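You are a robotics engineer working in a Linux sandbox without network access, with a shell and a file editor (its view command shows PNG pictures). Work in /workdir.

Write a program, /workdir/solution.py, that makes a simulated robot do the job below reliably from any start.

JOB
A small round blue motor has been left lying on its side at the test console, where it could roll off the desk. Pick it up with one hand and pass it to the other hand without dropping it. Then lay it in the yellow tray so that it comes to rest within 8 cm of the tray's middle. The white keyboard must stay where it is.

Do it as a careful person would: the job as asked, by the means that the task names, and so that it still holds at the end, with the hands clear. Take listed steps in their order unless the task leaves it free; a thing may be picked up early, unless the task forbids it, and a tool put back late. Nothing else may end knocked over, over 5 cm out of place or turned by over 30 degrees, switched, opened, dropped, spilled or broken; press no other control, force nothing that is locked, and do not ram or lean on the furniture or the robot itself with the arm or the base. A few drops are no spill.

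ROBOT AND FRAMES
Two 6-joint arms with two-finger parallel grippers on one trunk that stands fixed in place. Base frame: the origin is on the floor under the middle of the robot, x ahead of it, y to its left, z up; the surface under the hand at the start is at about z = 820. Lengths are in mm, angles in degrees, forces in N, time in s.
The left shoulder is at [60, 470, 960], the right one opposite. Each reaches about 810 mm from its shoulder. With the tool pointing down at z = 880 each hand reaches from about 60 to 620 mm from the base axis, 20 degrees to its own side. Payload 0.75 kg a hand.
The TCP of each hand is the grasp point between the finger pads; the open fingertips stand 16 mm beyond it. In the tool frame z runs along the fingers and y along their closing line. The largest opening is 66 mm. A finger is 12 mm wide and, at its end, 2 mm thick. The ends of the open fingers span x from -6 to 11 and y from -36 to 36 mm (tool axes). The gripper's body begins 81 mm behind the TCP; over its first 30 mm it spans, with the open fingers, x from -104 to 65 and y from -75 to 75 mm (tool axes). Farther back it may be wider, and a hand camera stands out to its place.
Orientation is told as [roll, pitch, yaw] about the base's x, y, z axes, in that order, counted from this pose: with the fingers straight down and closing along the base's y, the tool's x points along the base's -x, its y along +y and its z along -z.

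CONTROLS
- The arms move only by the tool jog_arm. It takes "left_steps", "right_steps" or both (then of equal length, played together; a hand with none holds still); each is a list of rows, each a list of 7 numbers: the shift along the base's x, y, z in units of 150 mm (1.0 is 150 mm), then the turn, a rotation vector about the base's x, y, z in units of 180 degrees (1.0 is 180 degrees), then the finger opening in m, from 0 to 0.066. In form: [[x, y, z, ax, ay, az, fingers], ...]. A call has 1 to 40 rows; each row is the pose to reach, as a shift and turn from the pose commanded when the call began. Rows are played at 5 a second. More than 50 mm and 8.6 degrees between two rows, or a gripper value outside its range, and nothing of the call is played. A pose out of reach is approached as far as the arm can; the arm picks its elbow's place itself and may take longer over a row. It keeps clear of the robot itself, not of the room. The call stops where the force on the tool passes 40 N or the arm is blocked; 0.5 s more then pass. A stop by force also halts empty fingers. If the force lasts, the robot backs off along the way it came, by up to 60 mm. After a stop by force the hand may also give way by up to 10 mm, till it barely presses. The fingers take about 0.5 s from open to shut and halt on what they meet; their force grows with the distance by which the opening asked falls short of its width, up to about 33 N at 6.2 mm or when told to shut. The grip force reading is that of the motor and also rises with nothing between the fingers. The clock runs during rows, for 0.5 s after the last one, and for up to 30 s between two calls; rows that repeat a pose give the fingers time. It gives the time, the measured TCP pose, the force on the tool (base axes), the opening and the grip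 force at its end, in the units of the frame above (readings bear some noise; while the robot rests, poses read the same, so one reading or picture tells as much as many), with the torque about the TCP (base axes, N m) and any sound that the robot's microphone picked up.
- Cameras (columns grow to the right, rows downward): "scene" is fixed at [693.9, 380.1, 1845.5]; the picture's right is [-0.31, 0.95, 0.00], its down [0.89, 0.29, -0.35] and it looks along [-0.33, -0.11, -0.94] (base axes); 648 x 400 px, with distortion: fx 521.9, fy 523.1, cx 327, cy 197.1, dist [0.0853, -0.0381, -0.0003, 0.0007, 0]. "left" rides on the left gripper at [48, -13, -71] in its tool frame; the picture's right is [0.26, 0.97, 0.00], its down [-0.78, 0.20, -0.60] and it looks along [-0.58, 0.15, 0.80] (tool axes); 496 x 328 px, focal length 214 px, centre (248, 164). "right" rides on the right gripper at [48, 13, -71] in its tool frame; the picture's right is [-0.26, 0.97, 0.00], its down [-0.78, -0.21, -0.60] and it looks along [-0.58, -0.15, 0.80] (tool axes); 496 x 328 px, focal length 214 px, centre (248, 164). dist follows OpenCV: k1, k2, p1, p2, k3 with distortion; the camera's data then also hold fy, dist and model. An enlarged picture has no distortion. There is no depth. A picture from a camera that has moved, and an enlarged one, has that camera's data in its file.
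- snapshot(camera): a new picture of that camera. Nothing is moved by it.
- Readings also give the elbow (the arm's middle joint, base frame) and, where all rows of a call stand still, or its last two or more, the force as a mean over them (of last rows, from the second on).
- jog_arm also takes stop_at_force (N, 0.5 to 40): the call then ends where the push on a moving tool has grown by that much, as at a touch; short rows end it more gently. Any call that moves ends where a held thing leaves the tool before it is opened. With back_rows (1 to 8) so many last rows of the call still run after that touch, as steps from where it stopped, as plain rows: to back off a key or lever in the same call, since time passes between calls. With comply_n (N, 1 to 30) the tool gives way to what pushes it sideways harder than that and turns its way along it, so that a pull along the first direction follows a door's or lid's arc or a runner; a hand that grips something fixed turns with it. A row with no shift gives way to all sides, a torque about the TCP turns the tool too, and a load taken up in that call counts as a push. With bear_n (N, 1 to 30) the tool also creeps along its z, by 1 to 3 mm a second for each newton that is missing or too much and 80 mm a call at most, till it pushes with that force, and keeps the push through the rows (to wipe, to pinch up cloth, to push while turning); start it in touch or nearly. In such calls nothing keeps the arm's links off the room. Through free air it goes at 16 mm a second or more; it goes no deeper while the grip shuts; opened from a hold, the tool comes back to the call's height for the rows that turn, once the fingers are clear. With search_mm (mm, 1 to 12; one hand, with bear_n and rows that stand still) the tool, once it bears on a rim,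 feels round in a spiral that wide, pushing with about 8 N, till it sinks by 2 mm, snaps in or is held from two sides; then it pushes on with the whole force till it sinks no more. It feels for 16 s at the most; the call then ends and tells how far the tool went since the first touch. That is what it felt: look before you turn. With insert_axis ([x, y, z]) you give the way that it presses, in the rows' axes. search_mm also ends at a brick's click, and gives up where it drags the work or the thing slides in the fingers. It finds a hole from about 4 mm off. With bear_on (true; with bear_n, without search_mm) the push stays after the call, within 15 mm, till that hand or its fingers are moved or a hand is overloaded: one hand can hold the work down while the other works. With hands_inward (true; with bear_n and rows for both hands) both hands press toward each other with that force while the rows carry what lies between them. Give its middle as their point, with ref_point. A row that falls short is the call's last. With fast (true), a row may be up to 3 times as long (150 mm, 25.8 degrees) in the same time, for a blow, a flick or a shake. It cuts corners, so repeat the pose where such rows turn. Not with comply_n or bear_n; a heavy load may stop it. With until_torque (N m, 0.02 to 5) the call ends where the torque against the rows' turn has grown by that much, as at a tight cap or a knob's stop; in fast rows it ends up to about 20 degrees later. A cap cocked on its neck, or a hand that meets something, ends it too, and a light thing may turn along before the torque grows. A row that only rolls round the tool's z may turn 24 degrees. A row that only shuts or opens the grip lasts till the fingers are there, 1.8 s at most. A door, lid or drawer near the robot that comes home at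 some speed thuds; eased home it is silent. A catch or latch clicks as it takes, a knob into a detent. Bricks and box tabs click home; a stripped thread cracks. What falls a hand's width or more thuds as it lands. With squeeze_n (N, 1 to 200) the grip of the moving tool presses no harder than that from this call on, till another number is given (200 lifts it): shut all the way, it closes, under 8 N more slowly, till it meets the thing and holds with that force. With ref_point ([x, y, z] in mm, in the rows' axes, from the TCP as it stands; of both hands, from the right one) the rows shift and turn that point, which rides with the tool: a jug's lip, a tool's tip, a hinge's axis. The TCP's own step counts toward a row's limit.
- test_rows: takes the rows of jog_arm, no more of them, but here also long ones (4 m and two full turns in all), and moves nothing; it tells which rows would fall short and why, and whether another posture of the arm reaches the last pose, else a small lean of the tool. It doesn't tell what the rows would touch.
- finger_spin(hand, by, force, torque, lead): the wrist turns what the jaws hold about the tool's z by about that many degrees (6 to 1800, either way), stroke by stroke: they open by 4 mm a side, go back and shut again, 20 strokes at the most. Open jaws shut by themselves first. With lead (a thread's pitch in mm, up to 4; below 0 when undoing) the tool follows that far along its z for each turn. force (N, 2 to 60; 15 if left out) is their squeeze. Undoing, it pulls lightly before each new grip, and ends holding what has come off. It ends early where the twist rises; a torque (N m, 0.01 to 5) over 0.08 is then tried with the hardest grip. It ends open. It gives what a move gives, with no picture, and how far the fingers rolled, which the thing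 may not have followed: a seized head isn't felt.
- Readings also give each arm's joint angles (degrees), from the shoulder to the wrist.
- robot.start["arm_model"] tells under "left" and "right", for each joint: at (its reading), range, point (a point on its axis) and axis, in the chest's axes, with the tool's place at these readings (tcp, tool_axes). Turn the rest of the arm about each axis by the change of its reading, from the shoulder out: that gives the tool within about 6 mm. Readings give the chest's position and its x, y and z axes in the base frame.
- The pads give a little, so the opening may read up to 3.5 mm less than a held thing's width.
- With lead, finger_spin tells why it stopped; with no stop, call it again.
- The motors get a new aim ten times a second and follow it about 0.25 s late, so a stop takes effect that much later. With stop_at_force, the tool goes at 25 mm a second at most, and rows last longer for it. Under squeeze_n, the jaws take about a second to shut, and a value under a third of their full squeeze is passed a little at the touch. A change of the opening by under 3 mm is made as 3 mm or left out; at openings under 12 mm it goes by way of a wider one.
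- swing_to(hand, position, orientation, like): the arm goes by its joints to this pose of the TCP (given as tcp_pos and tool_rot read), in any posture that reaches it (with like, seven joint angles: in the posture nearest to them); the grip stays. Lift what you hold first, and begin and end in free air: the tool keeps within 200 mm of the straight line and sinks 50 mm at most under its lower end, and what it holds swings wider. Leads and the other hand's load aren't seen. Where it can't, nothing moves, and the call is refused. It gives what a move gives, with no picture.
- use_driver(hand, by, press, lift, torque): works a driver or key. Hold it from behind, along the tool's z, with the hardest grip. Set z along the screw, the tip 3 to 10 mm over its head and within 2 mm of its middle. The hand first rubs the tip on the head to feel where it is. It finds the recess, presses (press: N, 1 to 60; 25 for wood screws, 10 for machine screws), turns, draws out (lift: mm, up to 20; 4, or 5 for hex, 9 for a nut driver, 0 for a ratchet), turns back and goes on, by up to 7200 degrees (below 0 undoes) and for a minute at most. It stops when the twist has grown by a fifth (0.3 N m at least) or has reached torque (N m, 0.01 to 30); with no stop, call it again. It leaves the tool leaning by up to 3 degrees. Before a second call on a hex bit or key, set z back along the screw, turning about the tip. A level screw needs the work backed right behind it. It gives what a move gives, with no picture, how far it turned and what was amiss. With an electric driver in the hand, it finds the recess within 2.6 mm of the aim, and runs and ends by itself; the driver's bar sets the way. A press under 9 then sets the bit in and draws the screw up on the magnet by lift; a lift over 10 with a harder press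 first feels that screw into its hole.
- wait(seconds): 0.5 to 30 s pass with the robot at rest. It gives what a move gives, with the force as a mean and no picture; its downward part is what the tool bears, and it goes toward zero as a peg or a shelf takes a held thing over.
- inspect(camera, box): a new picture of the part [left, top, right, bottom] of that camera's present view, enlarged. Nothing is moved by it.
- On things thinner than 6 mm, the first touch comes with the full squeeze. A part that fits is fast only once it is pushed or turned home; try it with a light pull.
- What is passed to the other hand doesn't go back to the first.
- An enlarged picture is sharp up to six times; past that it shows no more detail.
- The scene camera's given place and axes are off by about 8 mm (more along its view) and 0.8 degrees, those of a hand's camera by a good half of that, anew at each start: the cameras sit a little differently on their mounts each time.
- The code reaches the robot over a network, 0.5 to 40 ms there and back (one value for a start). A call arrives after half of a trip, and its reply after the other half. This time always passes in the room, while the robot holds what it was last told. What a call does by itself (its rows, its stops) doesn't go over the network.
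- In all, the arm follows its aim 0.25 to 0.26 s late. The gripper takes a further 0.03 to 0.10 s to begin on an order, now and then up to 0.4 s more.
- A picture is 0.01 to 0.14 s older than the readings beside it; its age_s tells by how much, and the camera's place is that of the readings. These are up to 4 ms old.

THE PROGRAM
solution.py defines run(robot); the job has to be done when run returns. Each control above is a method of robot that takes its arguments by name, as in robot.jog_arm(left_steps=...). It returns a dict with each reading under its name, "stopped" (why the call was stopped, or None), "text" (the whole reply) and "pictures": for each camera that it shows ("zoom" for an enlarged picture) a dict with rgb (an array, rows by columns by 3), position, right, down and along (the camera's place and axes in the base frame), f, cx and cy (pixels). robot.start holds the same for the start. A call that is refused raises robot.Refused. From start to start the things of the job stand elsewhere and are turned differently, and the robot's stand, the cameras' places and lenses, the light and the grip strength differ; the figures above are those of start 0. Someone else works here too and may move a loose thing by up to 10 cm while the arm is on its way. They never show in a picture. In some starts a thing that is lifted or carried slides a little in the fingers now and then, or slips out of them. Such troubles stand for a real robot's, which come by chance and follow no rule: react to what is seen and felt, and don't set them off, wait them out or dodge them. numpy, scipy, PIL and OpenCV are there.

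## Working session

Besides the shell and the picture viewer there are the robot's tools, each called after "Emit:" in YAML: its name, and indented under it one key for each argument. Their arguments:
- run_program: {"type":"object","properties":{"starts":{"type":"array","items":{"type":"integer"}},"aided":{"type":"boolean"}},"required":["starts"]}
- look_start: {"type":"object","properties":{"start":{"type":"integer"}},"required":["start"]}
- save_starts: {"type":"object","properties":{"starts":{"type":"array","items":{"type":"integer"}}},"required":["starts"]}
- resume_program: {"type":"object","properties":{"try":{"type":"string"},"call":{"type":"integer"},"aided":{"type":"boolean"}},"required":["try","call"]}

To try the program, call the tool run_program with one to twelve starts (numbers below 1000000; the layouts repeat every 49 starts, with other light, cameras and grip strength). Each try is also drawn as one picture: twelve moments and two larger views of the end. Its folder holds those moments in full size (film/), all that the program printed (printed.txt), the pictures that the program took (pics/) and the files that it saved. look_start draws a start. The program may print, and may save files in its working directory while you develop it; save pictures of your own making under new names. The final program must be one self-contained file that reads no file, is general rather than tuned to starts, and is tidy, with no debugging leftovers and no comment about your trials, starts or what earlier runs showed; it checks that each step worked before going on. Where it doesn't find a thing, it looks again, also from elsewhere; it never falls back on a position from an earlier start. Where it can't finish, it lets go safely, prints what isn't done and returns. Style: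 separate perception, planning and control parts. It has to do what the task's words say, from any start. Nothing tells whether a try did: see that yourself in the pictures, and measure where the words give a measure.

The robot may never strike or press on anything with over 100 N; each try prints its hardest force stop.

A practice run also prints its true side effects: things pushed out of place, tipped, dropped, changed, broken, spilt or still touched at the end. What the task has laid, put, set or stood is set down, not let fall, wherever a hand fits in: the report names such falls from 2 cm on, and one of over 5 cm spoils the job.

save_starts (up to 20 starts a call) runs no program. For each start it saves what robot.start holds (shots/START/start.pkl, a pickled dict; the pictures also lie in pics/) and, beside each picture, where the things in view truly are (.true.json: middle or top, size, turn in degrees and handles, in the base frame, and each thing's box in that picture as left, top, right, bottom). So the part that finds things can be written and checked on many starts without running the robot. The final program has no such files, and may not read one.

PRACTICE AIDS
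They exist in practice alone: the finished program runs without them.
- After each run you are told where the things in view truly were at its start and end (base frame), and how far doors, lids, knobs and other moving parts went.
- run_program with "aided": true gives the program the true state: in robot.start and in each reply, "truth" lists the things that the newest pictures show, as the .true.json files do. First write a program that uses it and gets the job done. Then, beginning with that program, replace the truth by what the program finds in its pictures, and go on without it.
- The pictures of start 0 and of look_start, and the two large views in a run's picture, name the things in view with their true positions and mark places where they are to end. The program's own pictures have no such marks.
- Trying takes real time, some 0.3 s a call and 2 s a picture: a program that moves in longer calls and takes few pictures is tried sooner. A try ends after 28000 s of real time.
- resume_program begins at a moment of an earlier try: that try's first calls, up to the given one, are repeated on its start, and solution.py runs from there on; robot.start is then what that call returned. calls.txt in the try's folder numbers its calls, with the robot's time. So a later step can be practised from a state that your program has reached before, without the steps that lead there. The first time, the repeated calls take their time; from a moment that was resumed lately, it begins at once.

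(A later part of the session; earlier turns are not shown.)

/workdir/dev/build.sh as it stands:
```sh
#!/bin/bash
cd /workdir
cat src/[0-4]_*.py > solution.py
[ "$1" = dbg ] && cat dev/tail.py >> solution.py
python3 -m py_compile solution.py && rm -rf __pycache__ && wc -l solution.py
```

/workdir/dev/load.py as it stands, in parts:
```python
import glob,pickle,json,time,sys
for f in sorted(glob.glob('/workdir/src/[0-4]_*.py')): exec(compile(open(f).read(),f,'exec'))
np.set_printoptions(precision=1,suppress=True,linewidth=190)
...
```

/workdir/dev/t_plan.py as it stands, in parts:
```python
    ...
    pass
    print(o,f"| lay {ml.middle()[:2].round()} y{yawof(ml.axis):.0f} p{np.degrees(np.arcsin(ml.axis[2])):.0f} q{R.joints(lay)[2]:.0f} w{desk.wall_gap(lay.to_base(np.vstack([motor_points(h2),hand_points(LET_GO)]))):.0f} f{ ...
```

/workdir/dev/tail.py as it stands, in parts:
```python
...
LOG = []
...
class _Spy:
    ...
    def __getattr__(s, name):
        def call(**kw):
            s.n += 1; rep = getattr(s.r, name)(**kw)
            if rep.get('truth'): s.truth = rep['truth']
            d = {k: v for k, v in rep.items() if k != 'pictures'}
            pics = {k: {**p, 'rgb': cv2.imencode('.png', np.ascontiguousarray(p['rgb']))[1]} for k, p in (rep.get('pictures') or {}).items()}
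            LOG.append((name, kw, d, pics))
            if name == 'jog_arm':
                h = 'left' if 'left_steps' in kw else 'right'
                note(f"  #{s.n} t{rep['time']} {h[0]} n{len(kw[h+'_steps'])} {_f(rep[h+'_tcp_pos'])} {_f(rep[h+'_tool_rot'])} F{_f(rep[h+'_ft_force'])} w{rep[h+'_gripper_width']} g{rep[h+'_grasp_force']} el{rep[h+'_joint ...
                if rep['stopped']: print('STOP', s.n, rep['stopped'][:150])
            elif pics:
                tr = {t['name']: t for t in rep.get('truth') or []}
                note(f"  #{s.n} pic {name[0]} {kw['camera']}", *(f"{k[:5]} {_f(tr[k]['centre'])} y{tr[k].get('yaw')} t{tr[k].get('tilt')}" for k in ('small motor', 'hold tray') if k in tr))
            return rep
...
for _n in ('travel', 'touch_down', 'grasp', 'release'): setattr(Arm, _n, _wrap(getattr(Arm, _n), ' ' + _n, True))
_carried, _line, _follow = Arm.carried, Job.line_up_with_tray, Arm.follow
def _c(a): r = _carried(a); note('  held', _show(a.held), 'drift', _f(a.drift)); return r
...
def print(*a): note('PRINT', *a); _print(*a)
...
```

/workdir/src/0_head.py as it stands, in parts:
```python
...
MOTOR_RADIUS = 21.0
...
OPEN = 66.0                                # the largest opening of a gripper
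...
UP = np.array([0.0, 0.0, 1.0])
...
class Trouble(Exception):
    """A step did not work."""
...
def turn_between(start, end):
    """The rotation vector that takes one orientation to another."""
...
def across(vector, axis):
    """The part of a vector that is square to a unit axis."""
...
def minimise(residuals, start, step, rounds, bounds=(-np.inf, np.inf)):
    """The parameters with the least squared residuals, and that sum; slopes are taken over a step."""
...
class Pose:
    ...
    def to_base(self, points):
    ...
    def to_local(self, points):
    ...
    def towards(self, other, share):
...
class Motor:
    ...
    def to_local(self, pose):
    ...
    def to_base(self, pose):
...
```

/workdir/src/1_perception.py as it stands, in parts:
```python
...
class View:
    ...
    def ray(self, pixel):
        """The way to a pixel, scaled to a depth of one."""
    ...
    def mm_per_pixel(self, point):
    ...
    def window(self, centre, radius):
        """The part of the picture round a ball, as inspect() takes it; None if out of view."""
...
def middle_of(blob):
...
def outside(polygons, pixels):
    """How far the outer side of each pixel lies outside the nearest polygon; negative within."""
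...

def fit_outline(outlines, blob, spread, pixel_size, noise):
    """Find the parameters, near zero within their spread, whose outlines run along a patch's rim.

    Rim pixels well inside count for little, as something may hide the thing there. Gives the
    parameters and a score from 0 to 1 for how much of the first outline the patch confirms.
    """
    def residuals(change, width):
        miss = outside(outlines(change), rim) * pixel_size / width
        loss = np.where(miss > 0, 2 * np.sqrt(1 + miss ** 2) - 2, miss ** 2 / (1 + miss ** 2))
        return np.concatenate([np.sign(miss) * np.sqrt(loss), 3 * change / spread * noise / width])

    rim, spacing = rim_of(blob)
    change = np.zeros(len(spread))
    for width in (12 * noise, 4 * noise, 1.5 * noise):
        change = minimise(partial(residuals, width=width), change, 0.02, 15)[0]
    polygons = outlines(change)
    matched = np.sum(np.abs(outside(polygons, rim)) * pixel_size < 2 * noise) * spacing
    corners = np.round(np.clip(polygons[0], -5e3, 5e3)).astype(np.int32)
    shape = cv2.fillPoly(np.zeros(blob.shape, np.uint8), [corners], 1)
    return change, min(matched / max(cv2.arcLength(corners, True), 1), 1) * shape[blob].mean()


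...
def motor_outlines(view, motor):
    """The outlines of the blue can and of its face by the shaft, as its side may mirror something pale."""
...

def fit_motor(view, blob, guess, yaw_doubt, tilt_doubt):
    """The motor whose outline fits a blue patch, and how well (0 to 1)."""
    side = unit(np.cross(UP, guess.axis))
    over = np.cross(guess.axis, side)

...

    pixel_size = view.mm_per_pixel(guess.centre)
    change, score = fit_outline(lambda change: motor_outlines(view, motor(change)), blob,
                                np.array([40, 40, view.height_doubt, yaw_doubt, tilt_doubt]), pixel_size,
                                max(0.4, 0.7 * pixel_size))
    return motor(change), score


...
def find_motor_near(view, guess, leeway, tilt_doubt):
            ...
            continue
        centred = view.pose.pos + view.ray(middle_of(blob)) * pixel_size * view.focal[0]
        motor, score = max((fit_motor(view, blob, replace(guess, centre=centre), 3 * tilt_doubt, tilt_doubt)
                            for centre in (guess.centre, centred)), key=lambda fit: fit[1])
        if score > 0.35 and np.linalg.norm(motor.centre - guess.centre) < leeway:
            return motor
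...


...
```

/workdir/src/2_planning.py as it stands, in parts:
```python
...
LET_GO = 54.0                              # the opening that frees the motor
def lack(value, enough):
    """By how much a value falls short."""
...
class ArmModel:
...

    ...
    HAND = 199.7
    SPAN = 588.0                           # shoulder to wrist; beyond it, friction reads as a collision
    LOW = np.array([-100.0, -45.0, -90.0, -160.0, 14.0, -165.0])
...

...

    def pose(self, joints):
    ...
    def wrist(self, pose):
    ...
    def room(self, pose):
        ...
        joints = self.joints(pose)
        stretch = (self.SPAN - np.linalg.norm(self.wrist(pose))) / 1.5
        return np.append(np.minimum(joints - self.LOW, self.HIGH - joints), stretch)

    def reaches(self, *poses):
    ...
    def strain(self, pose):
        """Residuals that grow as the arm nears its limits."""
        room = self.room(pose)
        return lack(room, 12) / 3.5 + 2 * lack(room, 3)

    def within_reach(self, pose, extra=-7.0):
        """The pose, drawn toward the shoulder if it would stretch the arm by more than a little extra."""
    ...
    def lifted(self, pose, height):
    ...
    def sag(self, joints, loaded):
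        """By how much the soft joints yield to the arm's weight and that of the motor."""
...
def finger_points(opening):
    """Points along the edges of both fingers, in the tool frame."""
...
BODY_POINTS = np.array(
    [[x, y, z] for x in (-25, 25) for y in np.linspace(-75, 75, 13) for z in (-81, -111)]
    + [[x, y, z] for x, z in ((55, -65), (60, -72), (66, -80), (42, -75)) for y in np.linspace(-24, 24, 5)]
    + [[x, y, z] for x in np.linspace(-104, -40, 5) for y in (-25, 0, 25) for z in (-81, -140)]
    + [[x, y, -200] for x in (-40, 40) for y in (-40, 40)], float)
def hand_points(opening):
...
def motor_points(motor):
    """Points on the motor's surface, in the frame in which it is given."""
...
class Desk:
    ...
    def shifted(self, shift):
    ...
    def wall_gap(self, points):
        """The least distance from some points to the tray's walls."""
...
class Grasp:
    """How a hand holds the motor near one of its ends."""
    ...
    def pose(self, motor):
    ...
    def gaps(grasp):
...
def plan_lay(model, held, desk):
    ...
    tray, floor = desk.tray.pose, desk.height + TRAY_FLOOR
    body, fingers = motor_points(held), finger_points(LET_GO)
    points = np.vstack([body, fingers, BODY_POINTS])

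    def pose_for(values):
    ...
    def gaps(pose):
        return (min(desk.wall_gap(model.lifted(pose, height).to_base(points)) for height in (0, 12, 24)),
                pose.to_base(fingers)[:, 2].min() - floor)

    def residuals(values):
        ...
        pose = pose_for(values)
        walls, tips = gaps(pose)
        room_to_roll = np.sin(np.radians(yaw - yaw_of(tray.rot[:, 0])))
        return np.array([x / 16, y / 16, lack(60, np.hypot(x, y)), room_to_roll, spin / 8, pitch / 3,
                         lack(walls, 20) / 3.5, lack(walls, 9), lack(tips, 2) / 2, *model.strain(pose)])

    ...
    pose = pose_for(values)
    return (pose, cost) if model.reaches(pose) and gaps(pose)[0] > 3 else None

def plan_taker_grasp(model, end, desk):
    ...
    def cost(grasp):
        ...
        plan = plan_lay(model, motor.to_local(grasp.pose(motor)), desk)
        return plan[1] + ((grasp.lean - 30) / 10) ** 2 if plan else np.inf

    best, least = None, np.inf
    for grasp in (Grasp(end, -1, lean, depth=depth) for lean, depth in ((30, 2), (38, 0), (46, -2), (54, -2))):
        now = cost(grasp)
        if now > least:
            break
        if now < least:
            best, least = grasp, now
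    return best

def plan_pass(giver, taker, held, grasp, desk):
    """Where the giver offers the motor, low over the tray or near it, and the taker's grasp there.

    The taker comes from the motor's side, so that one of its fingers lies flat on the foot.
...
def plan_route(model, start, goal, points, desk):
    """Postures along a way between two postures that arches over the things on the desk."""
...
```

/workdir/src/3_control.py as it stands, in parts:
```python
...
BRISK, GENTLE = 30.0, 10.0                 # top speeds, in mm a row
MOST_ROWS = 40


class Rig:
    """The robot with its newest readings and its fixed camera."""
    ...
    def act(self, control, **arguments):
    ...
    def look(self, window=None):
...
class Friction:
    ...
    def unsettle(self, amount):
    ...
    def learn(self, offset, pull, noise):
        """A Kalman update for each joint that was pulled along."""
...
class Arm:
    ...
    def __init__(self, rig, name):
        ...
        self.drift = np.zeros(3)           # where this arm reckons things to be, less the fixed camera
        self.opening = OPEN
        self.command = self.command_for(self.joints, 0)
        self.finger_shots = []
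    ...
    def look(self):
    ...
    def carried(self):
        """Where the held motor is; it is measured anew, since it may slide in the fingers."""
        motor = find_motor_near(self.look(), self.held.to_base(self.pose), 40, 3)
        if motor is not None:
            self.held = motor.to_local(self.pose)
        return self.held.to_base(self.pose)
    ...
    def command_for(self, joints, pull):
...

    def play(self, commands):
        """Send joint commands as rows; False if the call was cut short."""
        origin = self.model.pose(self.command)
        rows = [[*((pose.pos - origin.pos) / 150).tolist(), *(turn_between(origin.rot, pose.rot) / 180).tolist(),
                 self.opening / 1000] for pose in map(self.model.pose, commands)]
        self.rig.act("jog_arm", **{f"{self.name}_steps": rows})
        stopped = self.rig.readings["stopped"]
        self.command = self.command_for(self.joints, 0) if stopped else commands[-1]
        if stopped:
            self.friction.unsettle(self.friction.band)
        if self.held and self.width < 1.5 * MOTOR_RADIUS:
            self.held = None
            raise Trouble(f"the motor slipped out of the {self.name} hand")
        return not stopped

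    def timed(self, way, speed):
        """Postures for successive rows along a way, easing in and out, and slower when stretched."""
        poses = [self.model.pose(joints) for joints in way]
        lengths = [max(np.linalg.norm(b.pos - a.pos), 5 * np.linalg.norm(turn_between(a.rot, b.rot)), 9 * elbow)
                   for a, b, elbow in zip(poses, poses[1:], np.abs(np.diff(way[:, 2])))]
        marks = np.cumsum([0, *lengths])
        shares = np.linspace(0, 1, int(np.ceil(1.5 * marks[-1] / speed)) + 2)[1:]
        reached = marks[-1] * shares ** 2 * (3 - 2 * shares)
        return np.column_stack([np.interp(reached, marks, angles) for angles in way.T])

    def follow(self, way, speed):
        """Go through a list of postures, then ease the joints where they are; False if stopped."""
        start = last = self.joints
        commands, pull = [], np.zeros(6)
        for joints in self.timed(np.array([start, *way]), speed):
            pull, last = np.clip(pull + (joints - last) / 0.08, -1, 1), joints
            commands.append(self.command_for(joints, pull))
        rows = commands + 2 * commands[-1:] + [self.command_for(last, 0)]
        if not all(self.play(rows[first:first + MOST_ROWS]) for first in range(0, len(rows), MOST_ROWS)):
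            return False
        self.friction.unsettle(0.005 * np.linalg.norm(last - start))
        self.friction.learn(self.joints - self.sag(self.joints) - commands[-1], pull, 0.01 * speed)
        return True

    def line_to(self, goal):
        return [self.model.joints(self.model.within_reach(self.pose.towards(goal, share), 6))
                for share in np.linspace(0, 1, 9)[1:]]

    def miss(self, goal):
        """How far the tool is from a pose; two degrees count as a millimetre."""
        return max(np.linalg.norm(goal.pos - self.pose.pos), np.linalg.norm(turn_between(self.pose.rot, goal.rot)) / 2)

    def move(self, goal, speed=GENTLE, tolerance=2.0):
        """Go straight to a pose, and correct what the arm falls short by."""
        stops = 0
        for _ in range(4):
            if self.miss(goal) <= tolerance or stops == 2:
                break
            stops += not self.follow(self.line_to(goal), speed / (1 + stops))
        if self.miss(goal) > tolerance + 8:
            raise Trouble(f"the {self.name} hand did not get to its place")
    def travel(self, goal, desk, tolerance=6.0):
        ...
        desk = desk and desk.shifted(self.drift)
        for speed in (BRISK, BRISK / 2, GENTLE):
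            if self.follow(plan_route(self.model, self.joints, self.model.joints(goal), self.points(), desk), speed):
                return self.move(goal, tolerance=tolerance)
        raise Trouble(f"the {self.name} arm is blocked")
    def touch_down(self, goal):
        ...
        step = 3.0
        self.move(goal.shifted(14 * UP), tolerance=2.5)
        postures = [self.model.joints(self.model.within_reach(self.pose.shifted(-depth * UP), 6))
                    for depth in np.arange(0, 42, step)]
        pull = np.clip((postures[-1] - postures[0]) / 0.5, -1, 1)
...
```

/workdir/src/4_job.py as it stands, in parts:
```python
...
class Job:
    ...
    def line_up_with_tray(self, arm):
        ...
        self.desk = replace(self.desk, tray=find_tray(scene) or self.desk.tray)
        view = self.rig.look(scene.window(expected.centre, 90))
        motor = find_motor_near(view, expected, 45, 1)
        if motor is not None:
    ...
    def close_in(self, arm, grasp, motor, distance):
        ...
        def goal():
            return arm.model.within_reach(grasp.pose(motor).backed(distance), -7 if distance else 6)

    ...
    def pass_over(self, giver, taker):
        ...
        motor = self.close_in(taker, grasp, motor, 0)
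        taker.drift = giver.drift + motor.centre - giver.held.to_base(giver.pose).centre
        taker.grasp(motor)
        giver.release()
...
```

View /workdir/dev/m.png

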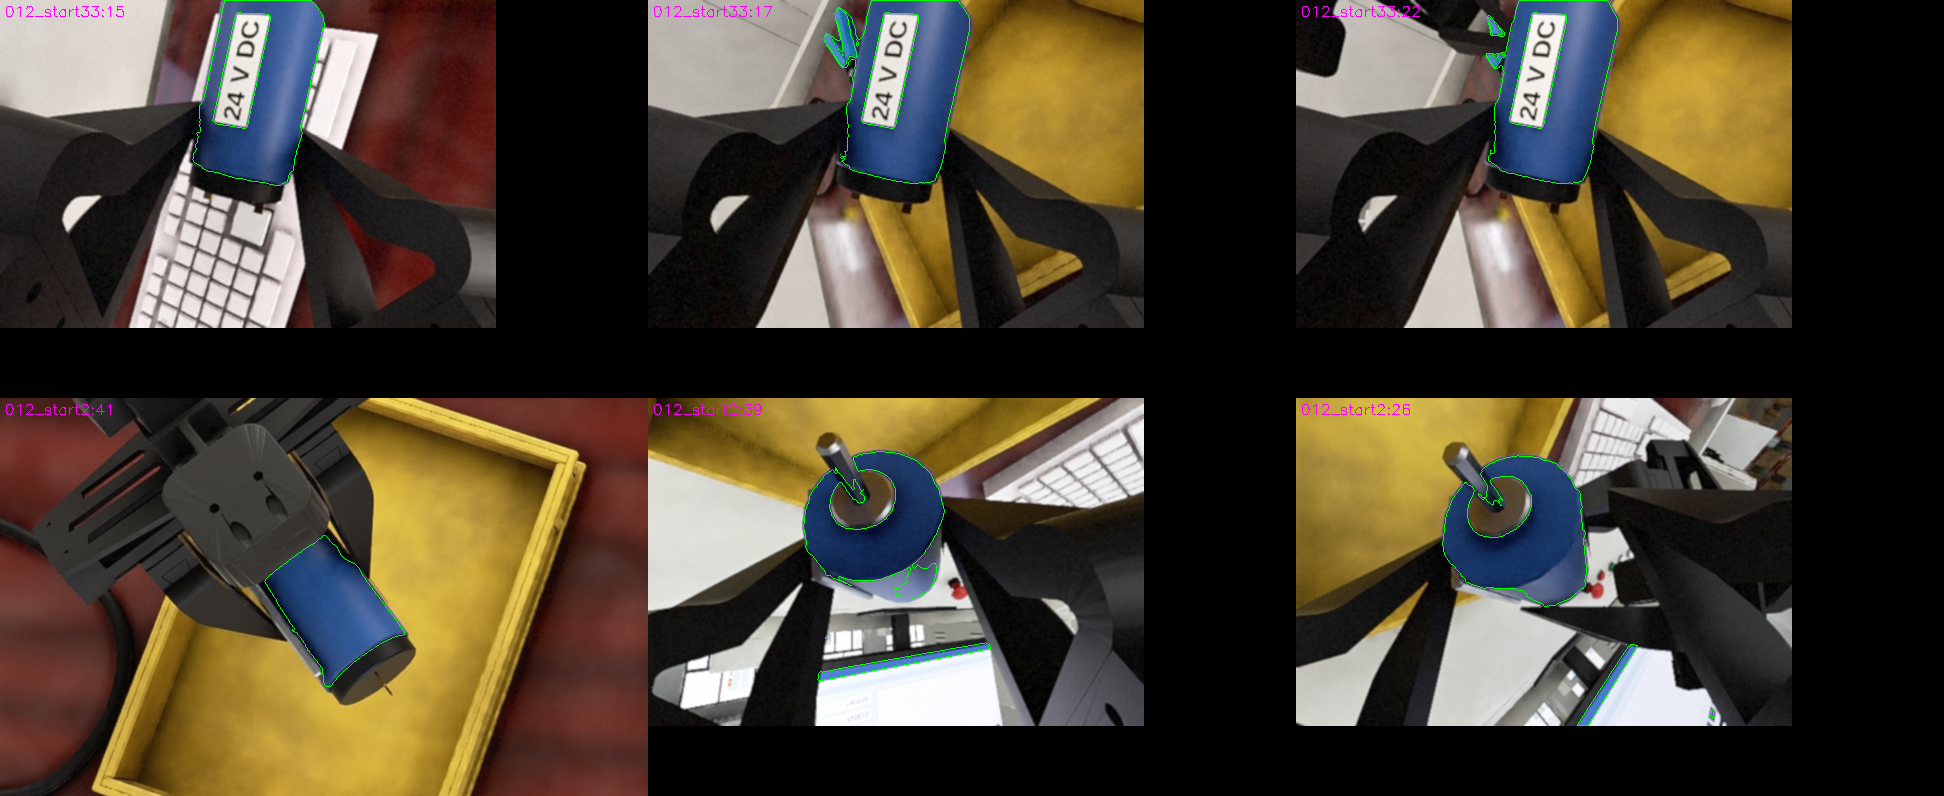

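```bash
cd /workdir && python3 - <<'EOF'
import re
def sub(path, old, new, cnt=1):
    s=open(path).read(); assert s.count(old)>=1,(path,old); open(path,'w').write(s.replace(old,new) if cnt==0 else s.replace(old,new,cnt))
P='src/1_perception.py'
sub(P,'''def fit_outline(outlines, blob, spread, pixel_size, noise):
    """Find the parameters, near zero within their spread, whose outlines run along a patch's rim.

    Rim pixels well inside count for little, as something may hide the thing there. Gives the
    parameters and a score from 0 to 1 for how much of the first outline the patch confirms.
    """
    def residuals(change, width):
        miss = outside(outlines(change), rim) * pixel_size / width
        loss = np.where(miss > 0, 2 * np.sqrt(1 + miss ** 2) - 2, miss ** 2 / (1 + miss ** 2))
''','''def fit_outline(outlines, blob, spread, pixel_size, noise, widths=(12, 4, 1.5)):
    """Find the parameters, near zero within their spread, whose outlines run along a patch's rim.

    Rim pixels that miss by more than a width (times the noise) count for little, least of all
    inside, where something may hide the thing. Gives the parameters and a score from 0 to 1 for
    how much of the first outline the patch confirms.
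    """
    def residuals(change, width):
        miss = outside(outlines(change), rim) * pixel_size / width
        loss = np.where(miss > 0, np.log1p(miss ** 2), miss ** 2 / (1 + miss ** 2))
''')
sub(P,'''    for width in (12 * noise, 4 * noise, 1.5 * noise):
        change = minimise(partial(residuals, width=width), change, 0.02, 15)[0]''','''    for width in widths:
        change = minimise(partial(residuals, width=width * noise), change, 0.02, 15)[0]''')
sub(P,'''def fit_motor(view, blob, guess, yaw_doubt, tilt_doubt):''','''def fit_motor(view, blob, guess, yaw_doubt, tilt_doubt, widths=(12, 4, 1.5)):''')
sub(P,'''    pixel_size = view.mm_per_pixel(guess.centre)
    change, score = fit_outline(lambda change: motor_outlines(view, motor(change)), blob,
                                np.array([40, 40, view.height_doubt, yaw_doubt, tilt_doubt]), pixel_size,
                                max(0.4, 0.7 * pixel_size))
''','''    pixel_size = view.mm_per_pixel(guess.centre)
    noise = max(0.4, 0.7 * pixel_size, pixel_size * view.focal[0] / 1200)
    spread = np.array([40, 40, view.height_doubt, yaw_doubt, tilt_doubt])
    change, score = fit_outline(lambda change: motor_outlines(view, motor(change)), blob, spread, pixel_size,
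                                noise, widths)
''')
sub(P,'''        centred = view.pose.pos + view.ray(middle_of(blob)) * pixel_size * view.focal[0]
        motor, score = max((fit_motor(view, blob, replace(guess, centre=centre), 3 * tilt_doubt, tilt_doubt)
                            for centre in (guess.centre, centred)), key=lambda fit: fit[1])
        if score > 0.35 and''','''        centred = replace(guess, centre=view.pose.pos + view.ray(middle_of(blob)) * pixel_size * view.focal[0])
        trials = ((guess, (4, 1.5)), (guess, (30, 12, 4, 1.5)), (centred, (12, 4, 1.5)))
        motor, score = max((fit_motor(view, blob, start, 3 * tilt_doubt, tilt_doubt, widths)
                            for start, widths in trials), key=lambda fit: fit[1])
        if score > 0.3 and''')

P='src/2_planning.py'
sub(P,"SPAN = 588.0                           # shoulder to wrist; beyond it, friction reads as a collision","SPAN = 598.0                           # shoulder to wrist, with the elbow nearly straight")
sub(P,"np.linalg.norm(self.wrist(pose))) / 1.5","np.linalg.norm(self.wrist(pose))) / 2.3")
sub(P,'''    body, fingers = motor_points(held), finger_points(LET_GO)
    points = np.vstack([body, fingers, BODY_POINTS])
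''','''    body, fingers = motor_points(held), finger_points(LET_GO)
''')
sub(P,'''        return (min(desk.wall_gap(model.lifted(pose, height).to_base(points)) for height in (0, 12, 24)),
                pose.to_base(fingers)[:, 2].min() - floor)
''','''        """From motor and fingers to the walls, from the gripper's body to the rim, from fingers to floor."""
        way_down = [model.lifted(pose, height) for height in (24, 12)] + [pose]
        return (min(desk.wall_gap(place.to_base(np.vstack([body, fingers]))) for place in way_down),
                desk.wall_gap(pose.to_base(BODY_POINTS)), pose.to_base(fingers)[:, 2].min() - floor)
''')
sub(P,"        walls, tips = gaps(pose)\n","        walls, rim, tips = gaps(pose)\n")
sub(P,"lack(walls, 20) / 3.5, lack(walls, 9), lack(tips, 2) / 2, *model.strain(pose)])","lack(walls, 22) / 3.5, lack(walls, 10), lack(rim, 14) / 4, lack(rim, 4) / 1.5,\n                         lack(tips, 2) / 2, *model.strain(pose)])")
sub(P,"    return (pose, cost) if model.reaches(pose) and gaps(pose)[0] > 3 else None","    walls, rim, _ = gaps(pose)\n    return (pose, cost) if model.reaches(pose) and walls > 2 and rim > -4 else None")
sub(P,"-7 if distance else 6" if False else "extra=-7.0","extra=-7.0")

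P='src/3_control.py'
s=open(P).read()
a=s.index('    def play(self, commands):'); b=s.index('    def timed(')
s=s[:a]+'''    def play(self, commands):
        """Send joint commands as rows; False if a call was cut short."""
        jump = int(gulf(self.model.pose(self.command), self.model.pose(commands[0])) / LONGEST_ROW)
        commands = [*np.linspace(self.command, commands[0], jump + 2)[1:], *commands[1:]]
        for first in range(0, len(commands), MOST_ROWS):
            origin, part = self.model.pose(self.command), commands[first:first + MOST_ROWS]
            rows = [[*((pose.pos - origin.pos) / 150).tolist(), *(turn_between(origin.rot, pose.rot) / 180).tolist(),
                     self.opening / 1000] for pose in map(self.model.pose, part)]
            self.rig.act("jog_arm", **{f"{self.name}_steps": rows})
            stopped = self.rig.readings["stopped"]
            self.command = self.joints if stopped else part[-1]
            self.check_hold()
            if stopped:
                self.wary = True
                self.friction.unsettle(0.3 * self.friction.band)
                return False
        return True

    def check_hold(self):
        if self.held and self.width < 1.5 * MOTOR_RADIUS:
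            self.held = None
            raise Trouble(f"the motor slipped out of the {self.name} hand")

'''+s[b:]
a=s.index('    def timed('); b=s.index('    def line_to(')
s=s[:a]+'''    def timed(self, way, speed):
        """Postures for successive rows along a way, easing in and out, and slower when stretched."""
        poses = [self.model.pose(joints) for joints in way]
        lengths = np.maximum([gulf(*pair) for pair in zip(poses, poses[1:])], 6 * np.abs(np.diff(way[:, 2])))
        marks = np.cumsum([0, *lengths])
        shares = np.linspace(0, 1, int(np.ceil(1.5 * marks[-1] / speed)) + 2)[1:]
        reached = marks[-1] * shares ** 2 * (3 - 2 * shares)
        return np.column_stack([np.interp(reached, marks, angles) for angles in way.T])

    def step_commands(self, last, joints, pull):
        """The commands for one step of a way.

        Where shoulder and elbow of a stretched arm turn against each other, their friction can
        read as a collision; an arm that has been stopped therefore turns them one at a time.
        """
        shoulder, elbow = joints[1:3] - last[1:3]
        if not (self.wary and joints[2] < 58 and pull[1] * pull[2] < -0.3):
            return [self.command_for(joints, pull)]
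        between, commands = joints.copy(), []
        first, second = (1, 2) if shoulder < elbow else (2, 1)
        between[second] = last[second]
        for posture, joint in ((between, first), (joints, second)):
            alone, eased = pull.copy(), pull.copy()
            alone[1:3], eased[1:3] = pull[joint] * np.array([joint == 1, 1]), 0
            commands += 2 * [self.command_for(posture, alone)] + [self.command_for(posture, eased)]
        return commands[:-1]

    def follow(self, way, speed):
        """Go through a list of postures, then ease the joints where they are; False if stopped."""
        start = last = self.joints
        commands, pull = [], np.zeros(6)
        for joints in self.timed(np.array([start, *way]), speed):
            pull = np.clip(pull + (joints - last) / 0.08, -1, 1)
            step = self.step_commands(last, joints, pull)
            commands, last = commands + step, joints
        if not self.play(commands + 2 * commands[-1:] + [self.command_for(last, 0)]):
            return False
        self.friction.unsettle(0.005 * np.linalg.norm(last - start))
        self.friction.learn(self.joints - self.sag(self.joints) - self.command_for(last, pull), pull, 0.01 * speed)
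        return True

'''+s[b:]
s=s.replace("MOST_ROWS = 40\n","LONGEST_ROW = 42.0\nMOST_ROWS = 40\n")
s=s.replace('''class Rig:''','''def gulf(start, end):
    """The length of a row between two poses; a degree counts as five millimetres."""
    return max(np.linalg.norm(end.pos - start.pos), 5 * np.linalg.norm(turn_between(start.rot, end.rot)))


class Rig:''')
s=s.replace("        self.opening = OPEN\n","        self.wary = False                  # whether it has been stopped by force\n        self.opening = OPEN\n",1)
s=s.replace("self.pose.towards(goal, share), 6)","self.pose.towards(goal, share), 3)").replace("-depth * UP), 6)","-depth * UP), 3)")
s=s.replace("goal.shifted(14 * UP), tolerance=2.5","self.model.lifted(goal, 20), tolerance=2.5").replace("np.arange(0, 42, step)","np.arange(0, 56, step)")
s=s.replace('''        motor = find_motor_near(self.look(), self.held.to_base(self.pose), 40, 3)
        if motor is not None:
''','''        self.check_hold()
        motor = find_motor_near(self.look(), self.held.to_base(self.pose), 40, 3)
        if motor is not None and abs(motor.to_local(self.pose).centre[1]) < 5:
''')
s=s.replace('''        for speed in (BRISK, BRISK / 2, GENTLE):
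            if self.follow(plan_route(self.model, self.joints, self.model.joints(goal), self.points(), desk), speed):
''','''        for speed in (BRISK, BRISK, BRISK / 2, BRISK / 2):
            if self.miss(goal) <= tolerance:
                return None
            if self.follow(plan_route(self.model, self.joints, self.model.joints(goal), self.points(), desk), speed):
''')
s=s.replace('''            if self.miss(goal) <= tolerance or stops == 2:
                break
            stops += not self.follow(self.line_to(goal), speed / (1 + stops))''','''            if self.miss(goal) <= tolerance or stops == 3:
                break
            stops += not self.follow(self.line_to(goal), speed)''')
open(P,'w').write(s)

P='src/4_job.py'
sub(P,"-7 if distance else 6","-7 if distance else 3")
sub(P,"        taker.drift = giver.drift + motor.centre - giver.held.to_base(giver.pose).centre\n","        taker.drift = across(giver.drift + motor.centre - giver.held.to_base(giver.pose).centre, UP)\n")
sub(P,"find_motor_near(view, expected, 45, 1)","find_motor_near(view, expected, 70, 2)")
sub(P,"scene.window(expected.centre, 90)","scene.window(expected.centre, 110)")

P='dev/tail.py'
s=open(P).read()
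s=s.replace("_carried, _line, _follow =",'''_near = find_motor_near
def find_motor_near(view, guess, leeway, tilt):
    r = _near(view, guess, leeway, tilt)
    LOG.append(('result', 'near', dict(n=sum(e[0] not in ('note', 'result') for e in LOG), cam=view.pose.pos, guess=(guess.centre, guess.axis), leeway=leeway, tilt=tilt, got=r and (r.centre, r.axis))))
    return r
_carried, _line, _follow =''')
s=s.replace("print('STOP', s.n, rep['stopped'][:150])","print('STOP', s.n, h, rep['stopped'][:18], rep['stopped'][30:70])")
open(P,'w').write(s)
EOF
dev/build.sh dbg; python3 dev/t_plan.py 3 7 8 13 25 10 17 27 35 33 0; cat dev/t_scene.py
```

```text
1320 solution.py
3 x610 e1 a20 t-0 d0 w65 q54 g4.4 | pass [551.  28. 925.] -149 s90 a30 sp16 g16 37 41 | lay [-34.  -5.] y-147 p-9 q37 w7 f5.0 c54 | 0.2 0.4 0.2
7 x669 e1 a25 t12 d-4 w62 q43 g2.2 | pass [553.  27. 925.] -148 s90 a30 sp17 g16 35 37 | lay [26.  7.] y32 p-8 q37 w6 f3.3 c51 | 0.1 0.4 0.2
8 x639 e1 a25 t6 d-2 w65 q46 g3.3 | pass [580.  28. 926.] -138 s90 a46 sp14 g16 34 39 | lay [-25.   6.] y-169 p4 q42 w7 f9.2 c13 | 0.1 0.7 0.2
13 x653 e1 a26 t9 d-3 w64 q44 g2.7 | pass [573.  54. 926.] -144 s90 a46 sp14 g16 35 35 | lay [12.  7.] y59 p4 q38 w6 f7.5 c21 | 0.1 0.7 0.2
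25 x642 e1 a23 t5 d-1 w65 q46 g3.4 | pass [588.  60. 925.] -141 s90 a54 sp14 g16 42 36 | lay [-22.  19.] y132 p10 q37 w8 f12.6 c40 | 0.1 0.7 0.2
10 x638 e1 a23 t4 d-1 w65 q47 g3.6 | pass [553.  59. 925.] -148 s90 a46 sp13 g16 39 35 | lay [-9. -2.] y-138 p5 q44 w11 f8.5 c10 | 0.1 0.6 0.2
17 x663 e1 a26 t12 d-4 w62 q43 g2.3 | pass [574.  25. 926.] -140 s90 a46 sp14 g16 34 34 | lay [-7.  0.] y-139 p5 q43 w11 f8.4 c10 | 0.2 0.6 0.2
27 x664 e1 a28 t16 d-5 w61 q42 g2.0 | pass [574. -28. 928.] -134 s90 a38 sp16 g15 33 43 | lay [22. -3.] y7 p1 q45 w10 f5.2 c5 | 0.2 0.5 0.2
35 x715 e1 a26 t26 d-8 w52 q37 g1.6 | pass [545.   7. 928.] -149 s90 a38 sp17 g15 34 33 | lay [ 8. -5.] y-72 p3 q48 w12 f4.5 c4 | 0.2 0.6 0.2
33 x702 e1 a29 t26 d-8 w52 q39 g1.7 | pass [532. -14. 928.] -148 s90 a30 sp18 g16 33 33 | lay [-4.  6.] y-169 p-0 q50 w19 f2.0 c0 | 0.2 0.2 0.1
0 x614 e1 a25 t3 d-1 w66 q47 g3.8 | pass [486. -37. 925.] -149 s90 a30 sp16 g15 39 39 | lay [ 0. -0.] y-180 p-0 q72 w22 f2.2 c0 | 0.1 0.4 0.2
exec(open('/workdir/dev/load.py').read())
ims=[]
for s in map(int,sys.argv[1:]) if sys.argv[1:] else range(39):
    d,T=shot(s); v=View(d['pictures']['scene']); t0=time.time()
    m=find_lying_motor(v,3,1); t1=time.time(); tr=find_box(v,tray_yellow(v.rgb),TRAY_SIZE,3,1); t2=time.time(); kb=find_box(v,keyboard_white(v.rgb),KEYBOARD_SIZE,3,1)
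    o=[s]
    o.append('M none' if m is None else f"M {m.centre-T['small motor']['centre']} {yawof(m.axis)+90:.0f}")
    for b,n in((tr,'hold tray'),(kb,'keyboard')):
        o.append(n+' none' if b is None else f"{n[:4]} {b.pose.pos-[*T[n]['centre'][:2],820]} {(yawof(b.pose.rot[:,0])-T[n]['yaw']+90)%180-90:.1f}")
    print(*o,'%.1f %.1f %.1f'%(t1-t0,t2-t1,time.time()-t2))
    if s in(0,3,6,7,18,25): ims.append(draw(v,([motor_outline(v,m)] if m else [])+[box_outlines(v,b)[0] for b in(tr,kb) if b]))
if ims: sheet(ims,3)
```

```bash
cd /workdir && cat > dev/sub.py <<'EOF'
def sub(path, old, new, cnt=1):
    s=open(path).read(); assert s.count(old)>=1,(path,old); open(path,'w').write(s.replace(old,new) if cnt==0 else s.replace(old,new,cnt))
def between(path, start, end, new):
    s=open(path).read(); a=s.index(start); b=s.index(end,a+1) if end else len(s); open(path,'w').write(s[:a]+new+s[b:])
H,PE,PL,CO,JO=['/workdir/src/'+n for n in('0_head.py','1_perception.py','2_planning.py','3_control.py','4_job.py')]
EOF
python3 - <<'EOF'
exec(open('/workdir/dev/sub.py').read())
sub(PL,"SPAN = 598.0 ","SPAN = 601.0 ")
sub(PL,"np.linalg.norm(self.wrist(pose))) / 2.3","np.linalg.norm(self.wrist(pose))) / 2.5")
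sub(PL,"return lack(room, 12) / 3.5 + 2 * lack(room, 3)","return lack(room, 12) / 4 + 2 * lack(room, 2)")
sub(PL,"extra=-7.0","extra=-5.0")
sub(CO,"share), 3)","share), 0)"); sub(CO,"UP), 3)","UP), 0)"); sub(JO,"-7 if distance else 3","-5 if distance else 0")
sub(PL,'''        way_down = [model.lifted(pose, height) for height in (24, 12)] + [pose]
        return (min(desk.wall_gap(place.to_base(np.vstack([body, fingers]))) for place in way_down),
                desk.wall_gap(pose.to_base(BODY_POINTS)), pose.to_base(fingers)[:, 2].min() - floor)
''','''        footprint, tips = pose.to_base(body) * [1, 1, 0] + floor * UP, pose.to_base(fingers)
        return (desk.wall_gap(np.vstack([footprint, tips])), desk.wall_gap(pose.to_base(BODY_POINTS)),
                tips[:, 2].min() - floor)
''')
between(PL,"    best, least = None, np.inf\n    for grasp in (Grasp(end, -1","\n\ndef plan_pass",'''    best, least = None, np.inf
    for lean, depth in ((30, 2), (38, 0), (46, -2), (52, -2)):
        grasp, extra = Grasp(end, -1, lean, depth=depth, spot=15), ((lean - 30) / 10) ** 2
        if extra < least and (total := cost(grasp) + extra) < least:
            best, least = grasp, total
    return best
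''')
sub(PL,"return plan[1] + ((grasp.lean - 30) / 10) ** 2 if plan else np.inf","return plan[1] if plan else np.inf")
sub('/workdir/dev/t_plan.py',"w{desk.wall_gap(lay.to_base(np.vstack([motor_points(h2),hand_points(LET_GO)]))):.0f}","w{desk.wall_gap(lay.to_base(motor_points(h2))*[1,1,0]+828*UP):.0f} wf{desk.wall_gap(lay.to_base(finger_points(LET_GO))):.0f} r{desk.wall_gap(lay.to_base(BODY_POINTS)):.0f}")
EOF
python3 dev/t_plan.py 3 7 8 13 25 10 17 27 35 33 0 1 2 5 32 22 37
```

```text
3 x610 e1 a20 t-0 d0 w65 q54 g4.4 | pass [588.  45. 925.] -140 s90 a52 sp13 g16 35 36 | lay [-11.  -4.] y-140 p6 q34 w28 wf13 r4 f10.6 c29 | 0.2 0.4 0.1
7 x669 e1 a25 t11 d-4 w63 q40 g2.4 | pass [591.  42. 927.] -141 s90 a52 sp15 g16 34 34 | lay [23. -5.] y26 p8 q40 w26 wf15 r9 f14.4 c20 | 0.1 0.5 0.1
8 x639 e1 a24 t5 d-1 w65 q43 g3.5 | pass [579.  27. 926.] -138 s90 a46 sp13 g16 34 39 | lay [-20.  11.] y-165 p4 q39 w27 wf18 r7 f8.7 c13 | 0.1 0.5 0.1
13 x653 e1 a25 t8 d-3 w64 q41 g2.9 | pass [573.  55. 925.] -144 s90 a46 sp14 g16 35 35 | lay [12.  7.] y58 p5 q36 w20 wf15 r8 f8.3 c18 | 0.1 0.5 0.1
25 x642 e1 a23 t4 d-1 w65 q44 g3.6 | pass [585.  57. 925.] -142 s90 a52 sp14 g16 44 36 | lay [-20.   6.] y136 p6 q32 w29 wf9 r4 f12.1 c38 | 0.1 0.5 0.1
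10 x638 e1 a23 t3 d-1 w66 q45 g3.8 | pass [553.  59. 925.] -148 s90 a46 sp13 g16 40 35 | lay [-7.  0.] y-137 p5 q41 w22 wf17 r10 f8.1 c9 | 0.1 0.5 0.1
17 x663 e1 a25 t11 d-4 w63 q40 g2.5 | pass [574.  25. 926.] -140 s90 a46 sp14 g16 34 34 | lay [-7.  1.] y-139 p5 q42 w22 wf17 r11 f8.7 c9 | 0.2 0.5 0.1
27 x664 e1 a27 t14 d-5 w61 q39 g2.0 | pass [575. -29. 928.] -134 s90 a38 sp16 g15 33 44 | lay [24. -3.] y4 p2 q45 w28 wf21 r11 f5.2 c4 | 0.2 0.5 0.1
35 x715 e1 a25 t25 d-8 w52 q36 g1.8 | pass [566.  13. 926.] -147 s90 a38 sp17 g15 35 34 | lay [ 4. -5.] y-73 p3 q46 w18 wf18 r12 f4.7 c4 | 0.2 0.5 0.1
33 x702 e1 a27 t25 d-8 w52 q37 g1.8 | pass [533. -15. 927.] -149 s90 a30 sp17 g15 33 33 | lay [-3.  6.] y-170 p-0 q49 w35 wf21 r20 f2.0 c0 | 0.2 0.1 0.1
0 x614 e1 a24 t2 d-0 w66 q45 g3.9 | pass [486. -37. 925.] -149 s90 a30 sp16 g15 39 39 | lay [-0. -0.] y-180 p-0 q72 w45 wf22 r23 f2.2 c0 | 0.1 0.2 0.2
1 x605 e1 a20 t-0 d0 w65 q57 g4.3 | pass [549.  42. 925.] -148 s90 a38 sp14 g15 40 39 | lay [-22.   5.] y-168 p2 q44 w30 wf19 r12 f5.7 c4 | 0.2 0.4 0.1
2 x549 e1 a20 t-0 d0 w65 q75 g4.3 | pass [556.  -2. 925.] -141 s90 a38 sp14 g15 35 41 | lay [-6. -4.] y-97 p2 q49 w18 wf18 r12 f5.0 c4 | 0.2 0.4 0.1
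5 x601 e1 a20 t-0 d0 w65 q54 g4.4 | pass [563.  -3. 925.] -139 s90 a38 sp14 g15 35 43 | lay [-11.   8.] y-171 p1 q47 w35 wf21 r12 f4.2 c2 | 0.2 0.2 0.1
32 x669 e1 a26 t14 d-5 w61 q40 g2.0 | pass [570.  -6. 927.] -138 s90 a38 sp16 g15 34 37 | lay [13. -8.] y25 p2 q42 w23 wf18 r12 f5.9 c5 | 0.1 0.3 0.1
22 x599 e1 a22 t0 d0 w66 q48 g4.4 | pass [563. -20. 926.] -135 s90 a38 sp14 g15 34 47 | lay [ 0. -1.] y1 p0 q50 w45 wf21 r14 f4.9 c0 | 0.1 0.2 0.1
37 x600 e1 a20 t-0 d0 w65 q59 g4.3 | pass [501.  80. 925.] -150 s90 a38 sp14 g15 40 37 | lay [8. 1.] y52 p2 q44 w19 wf18 r13 f2.8 c5 | 0.2 0.4 0.1
```

```bash
cd /workdir && dev/build.sh dbg
```

```text
1318 solution.py
```

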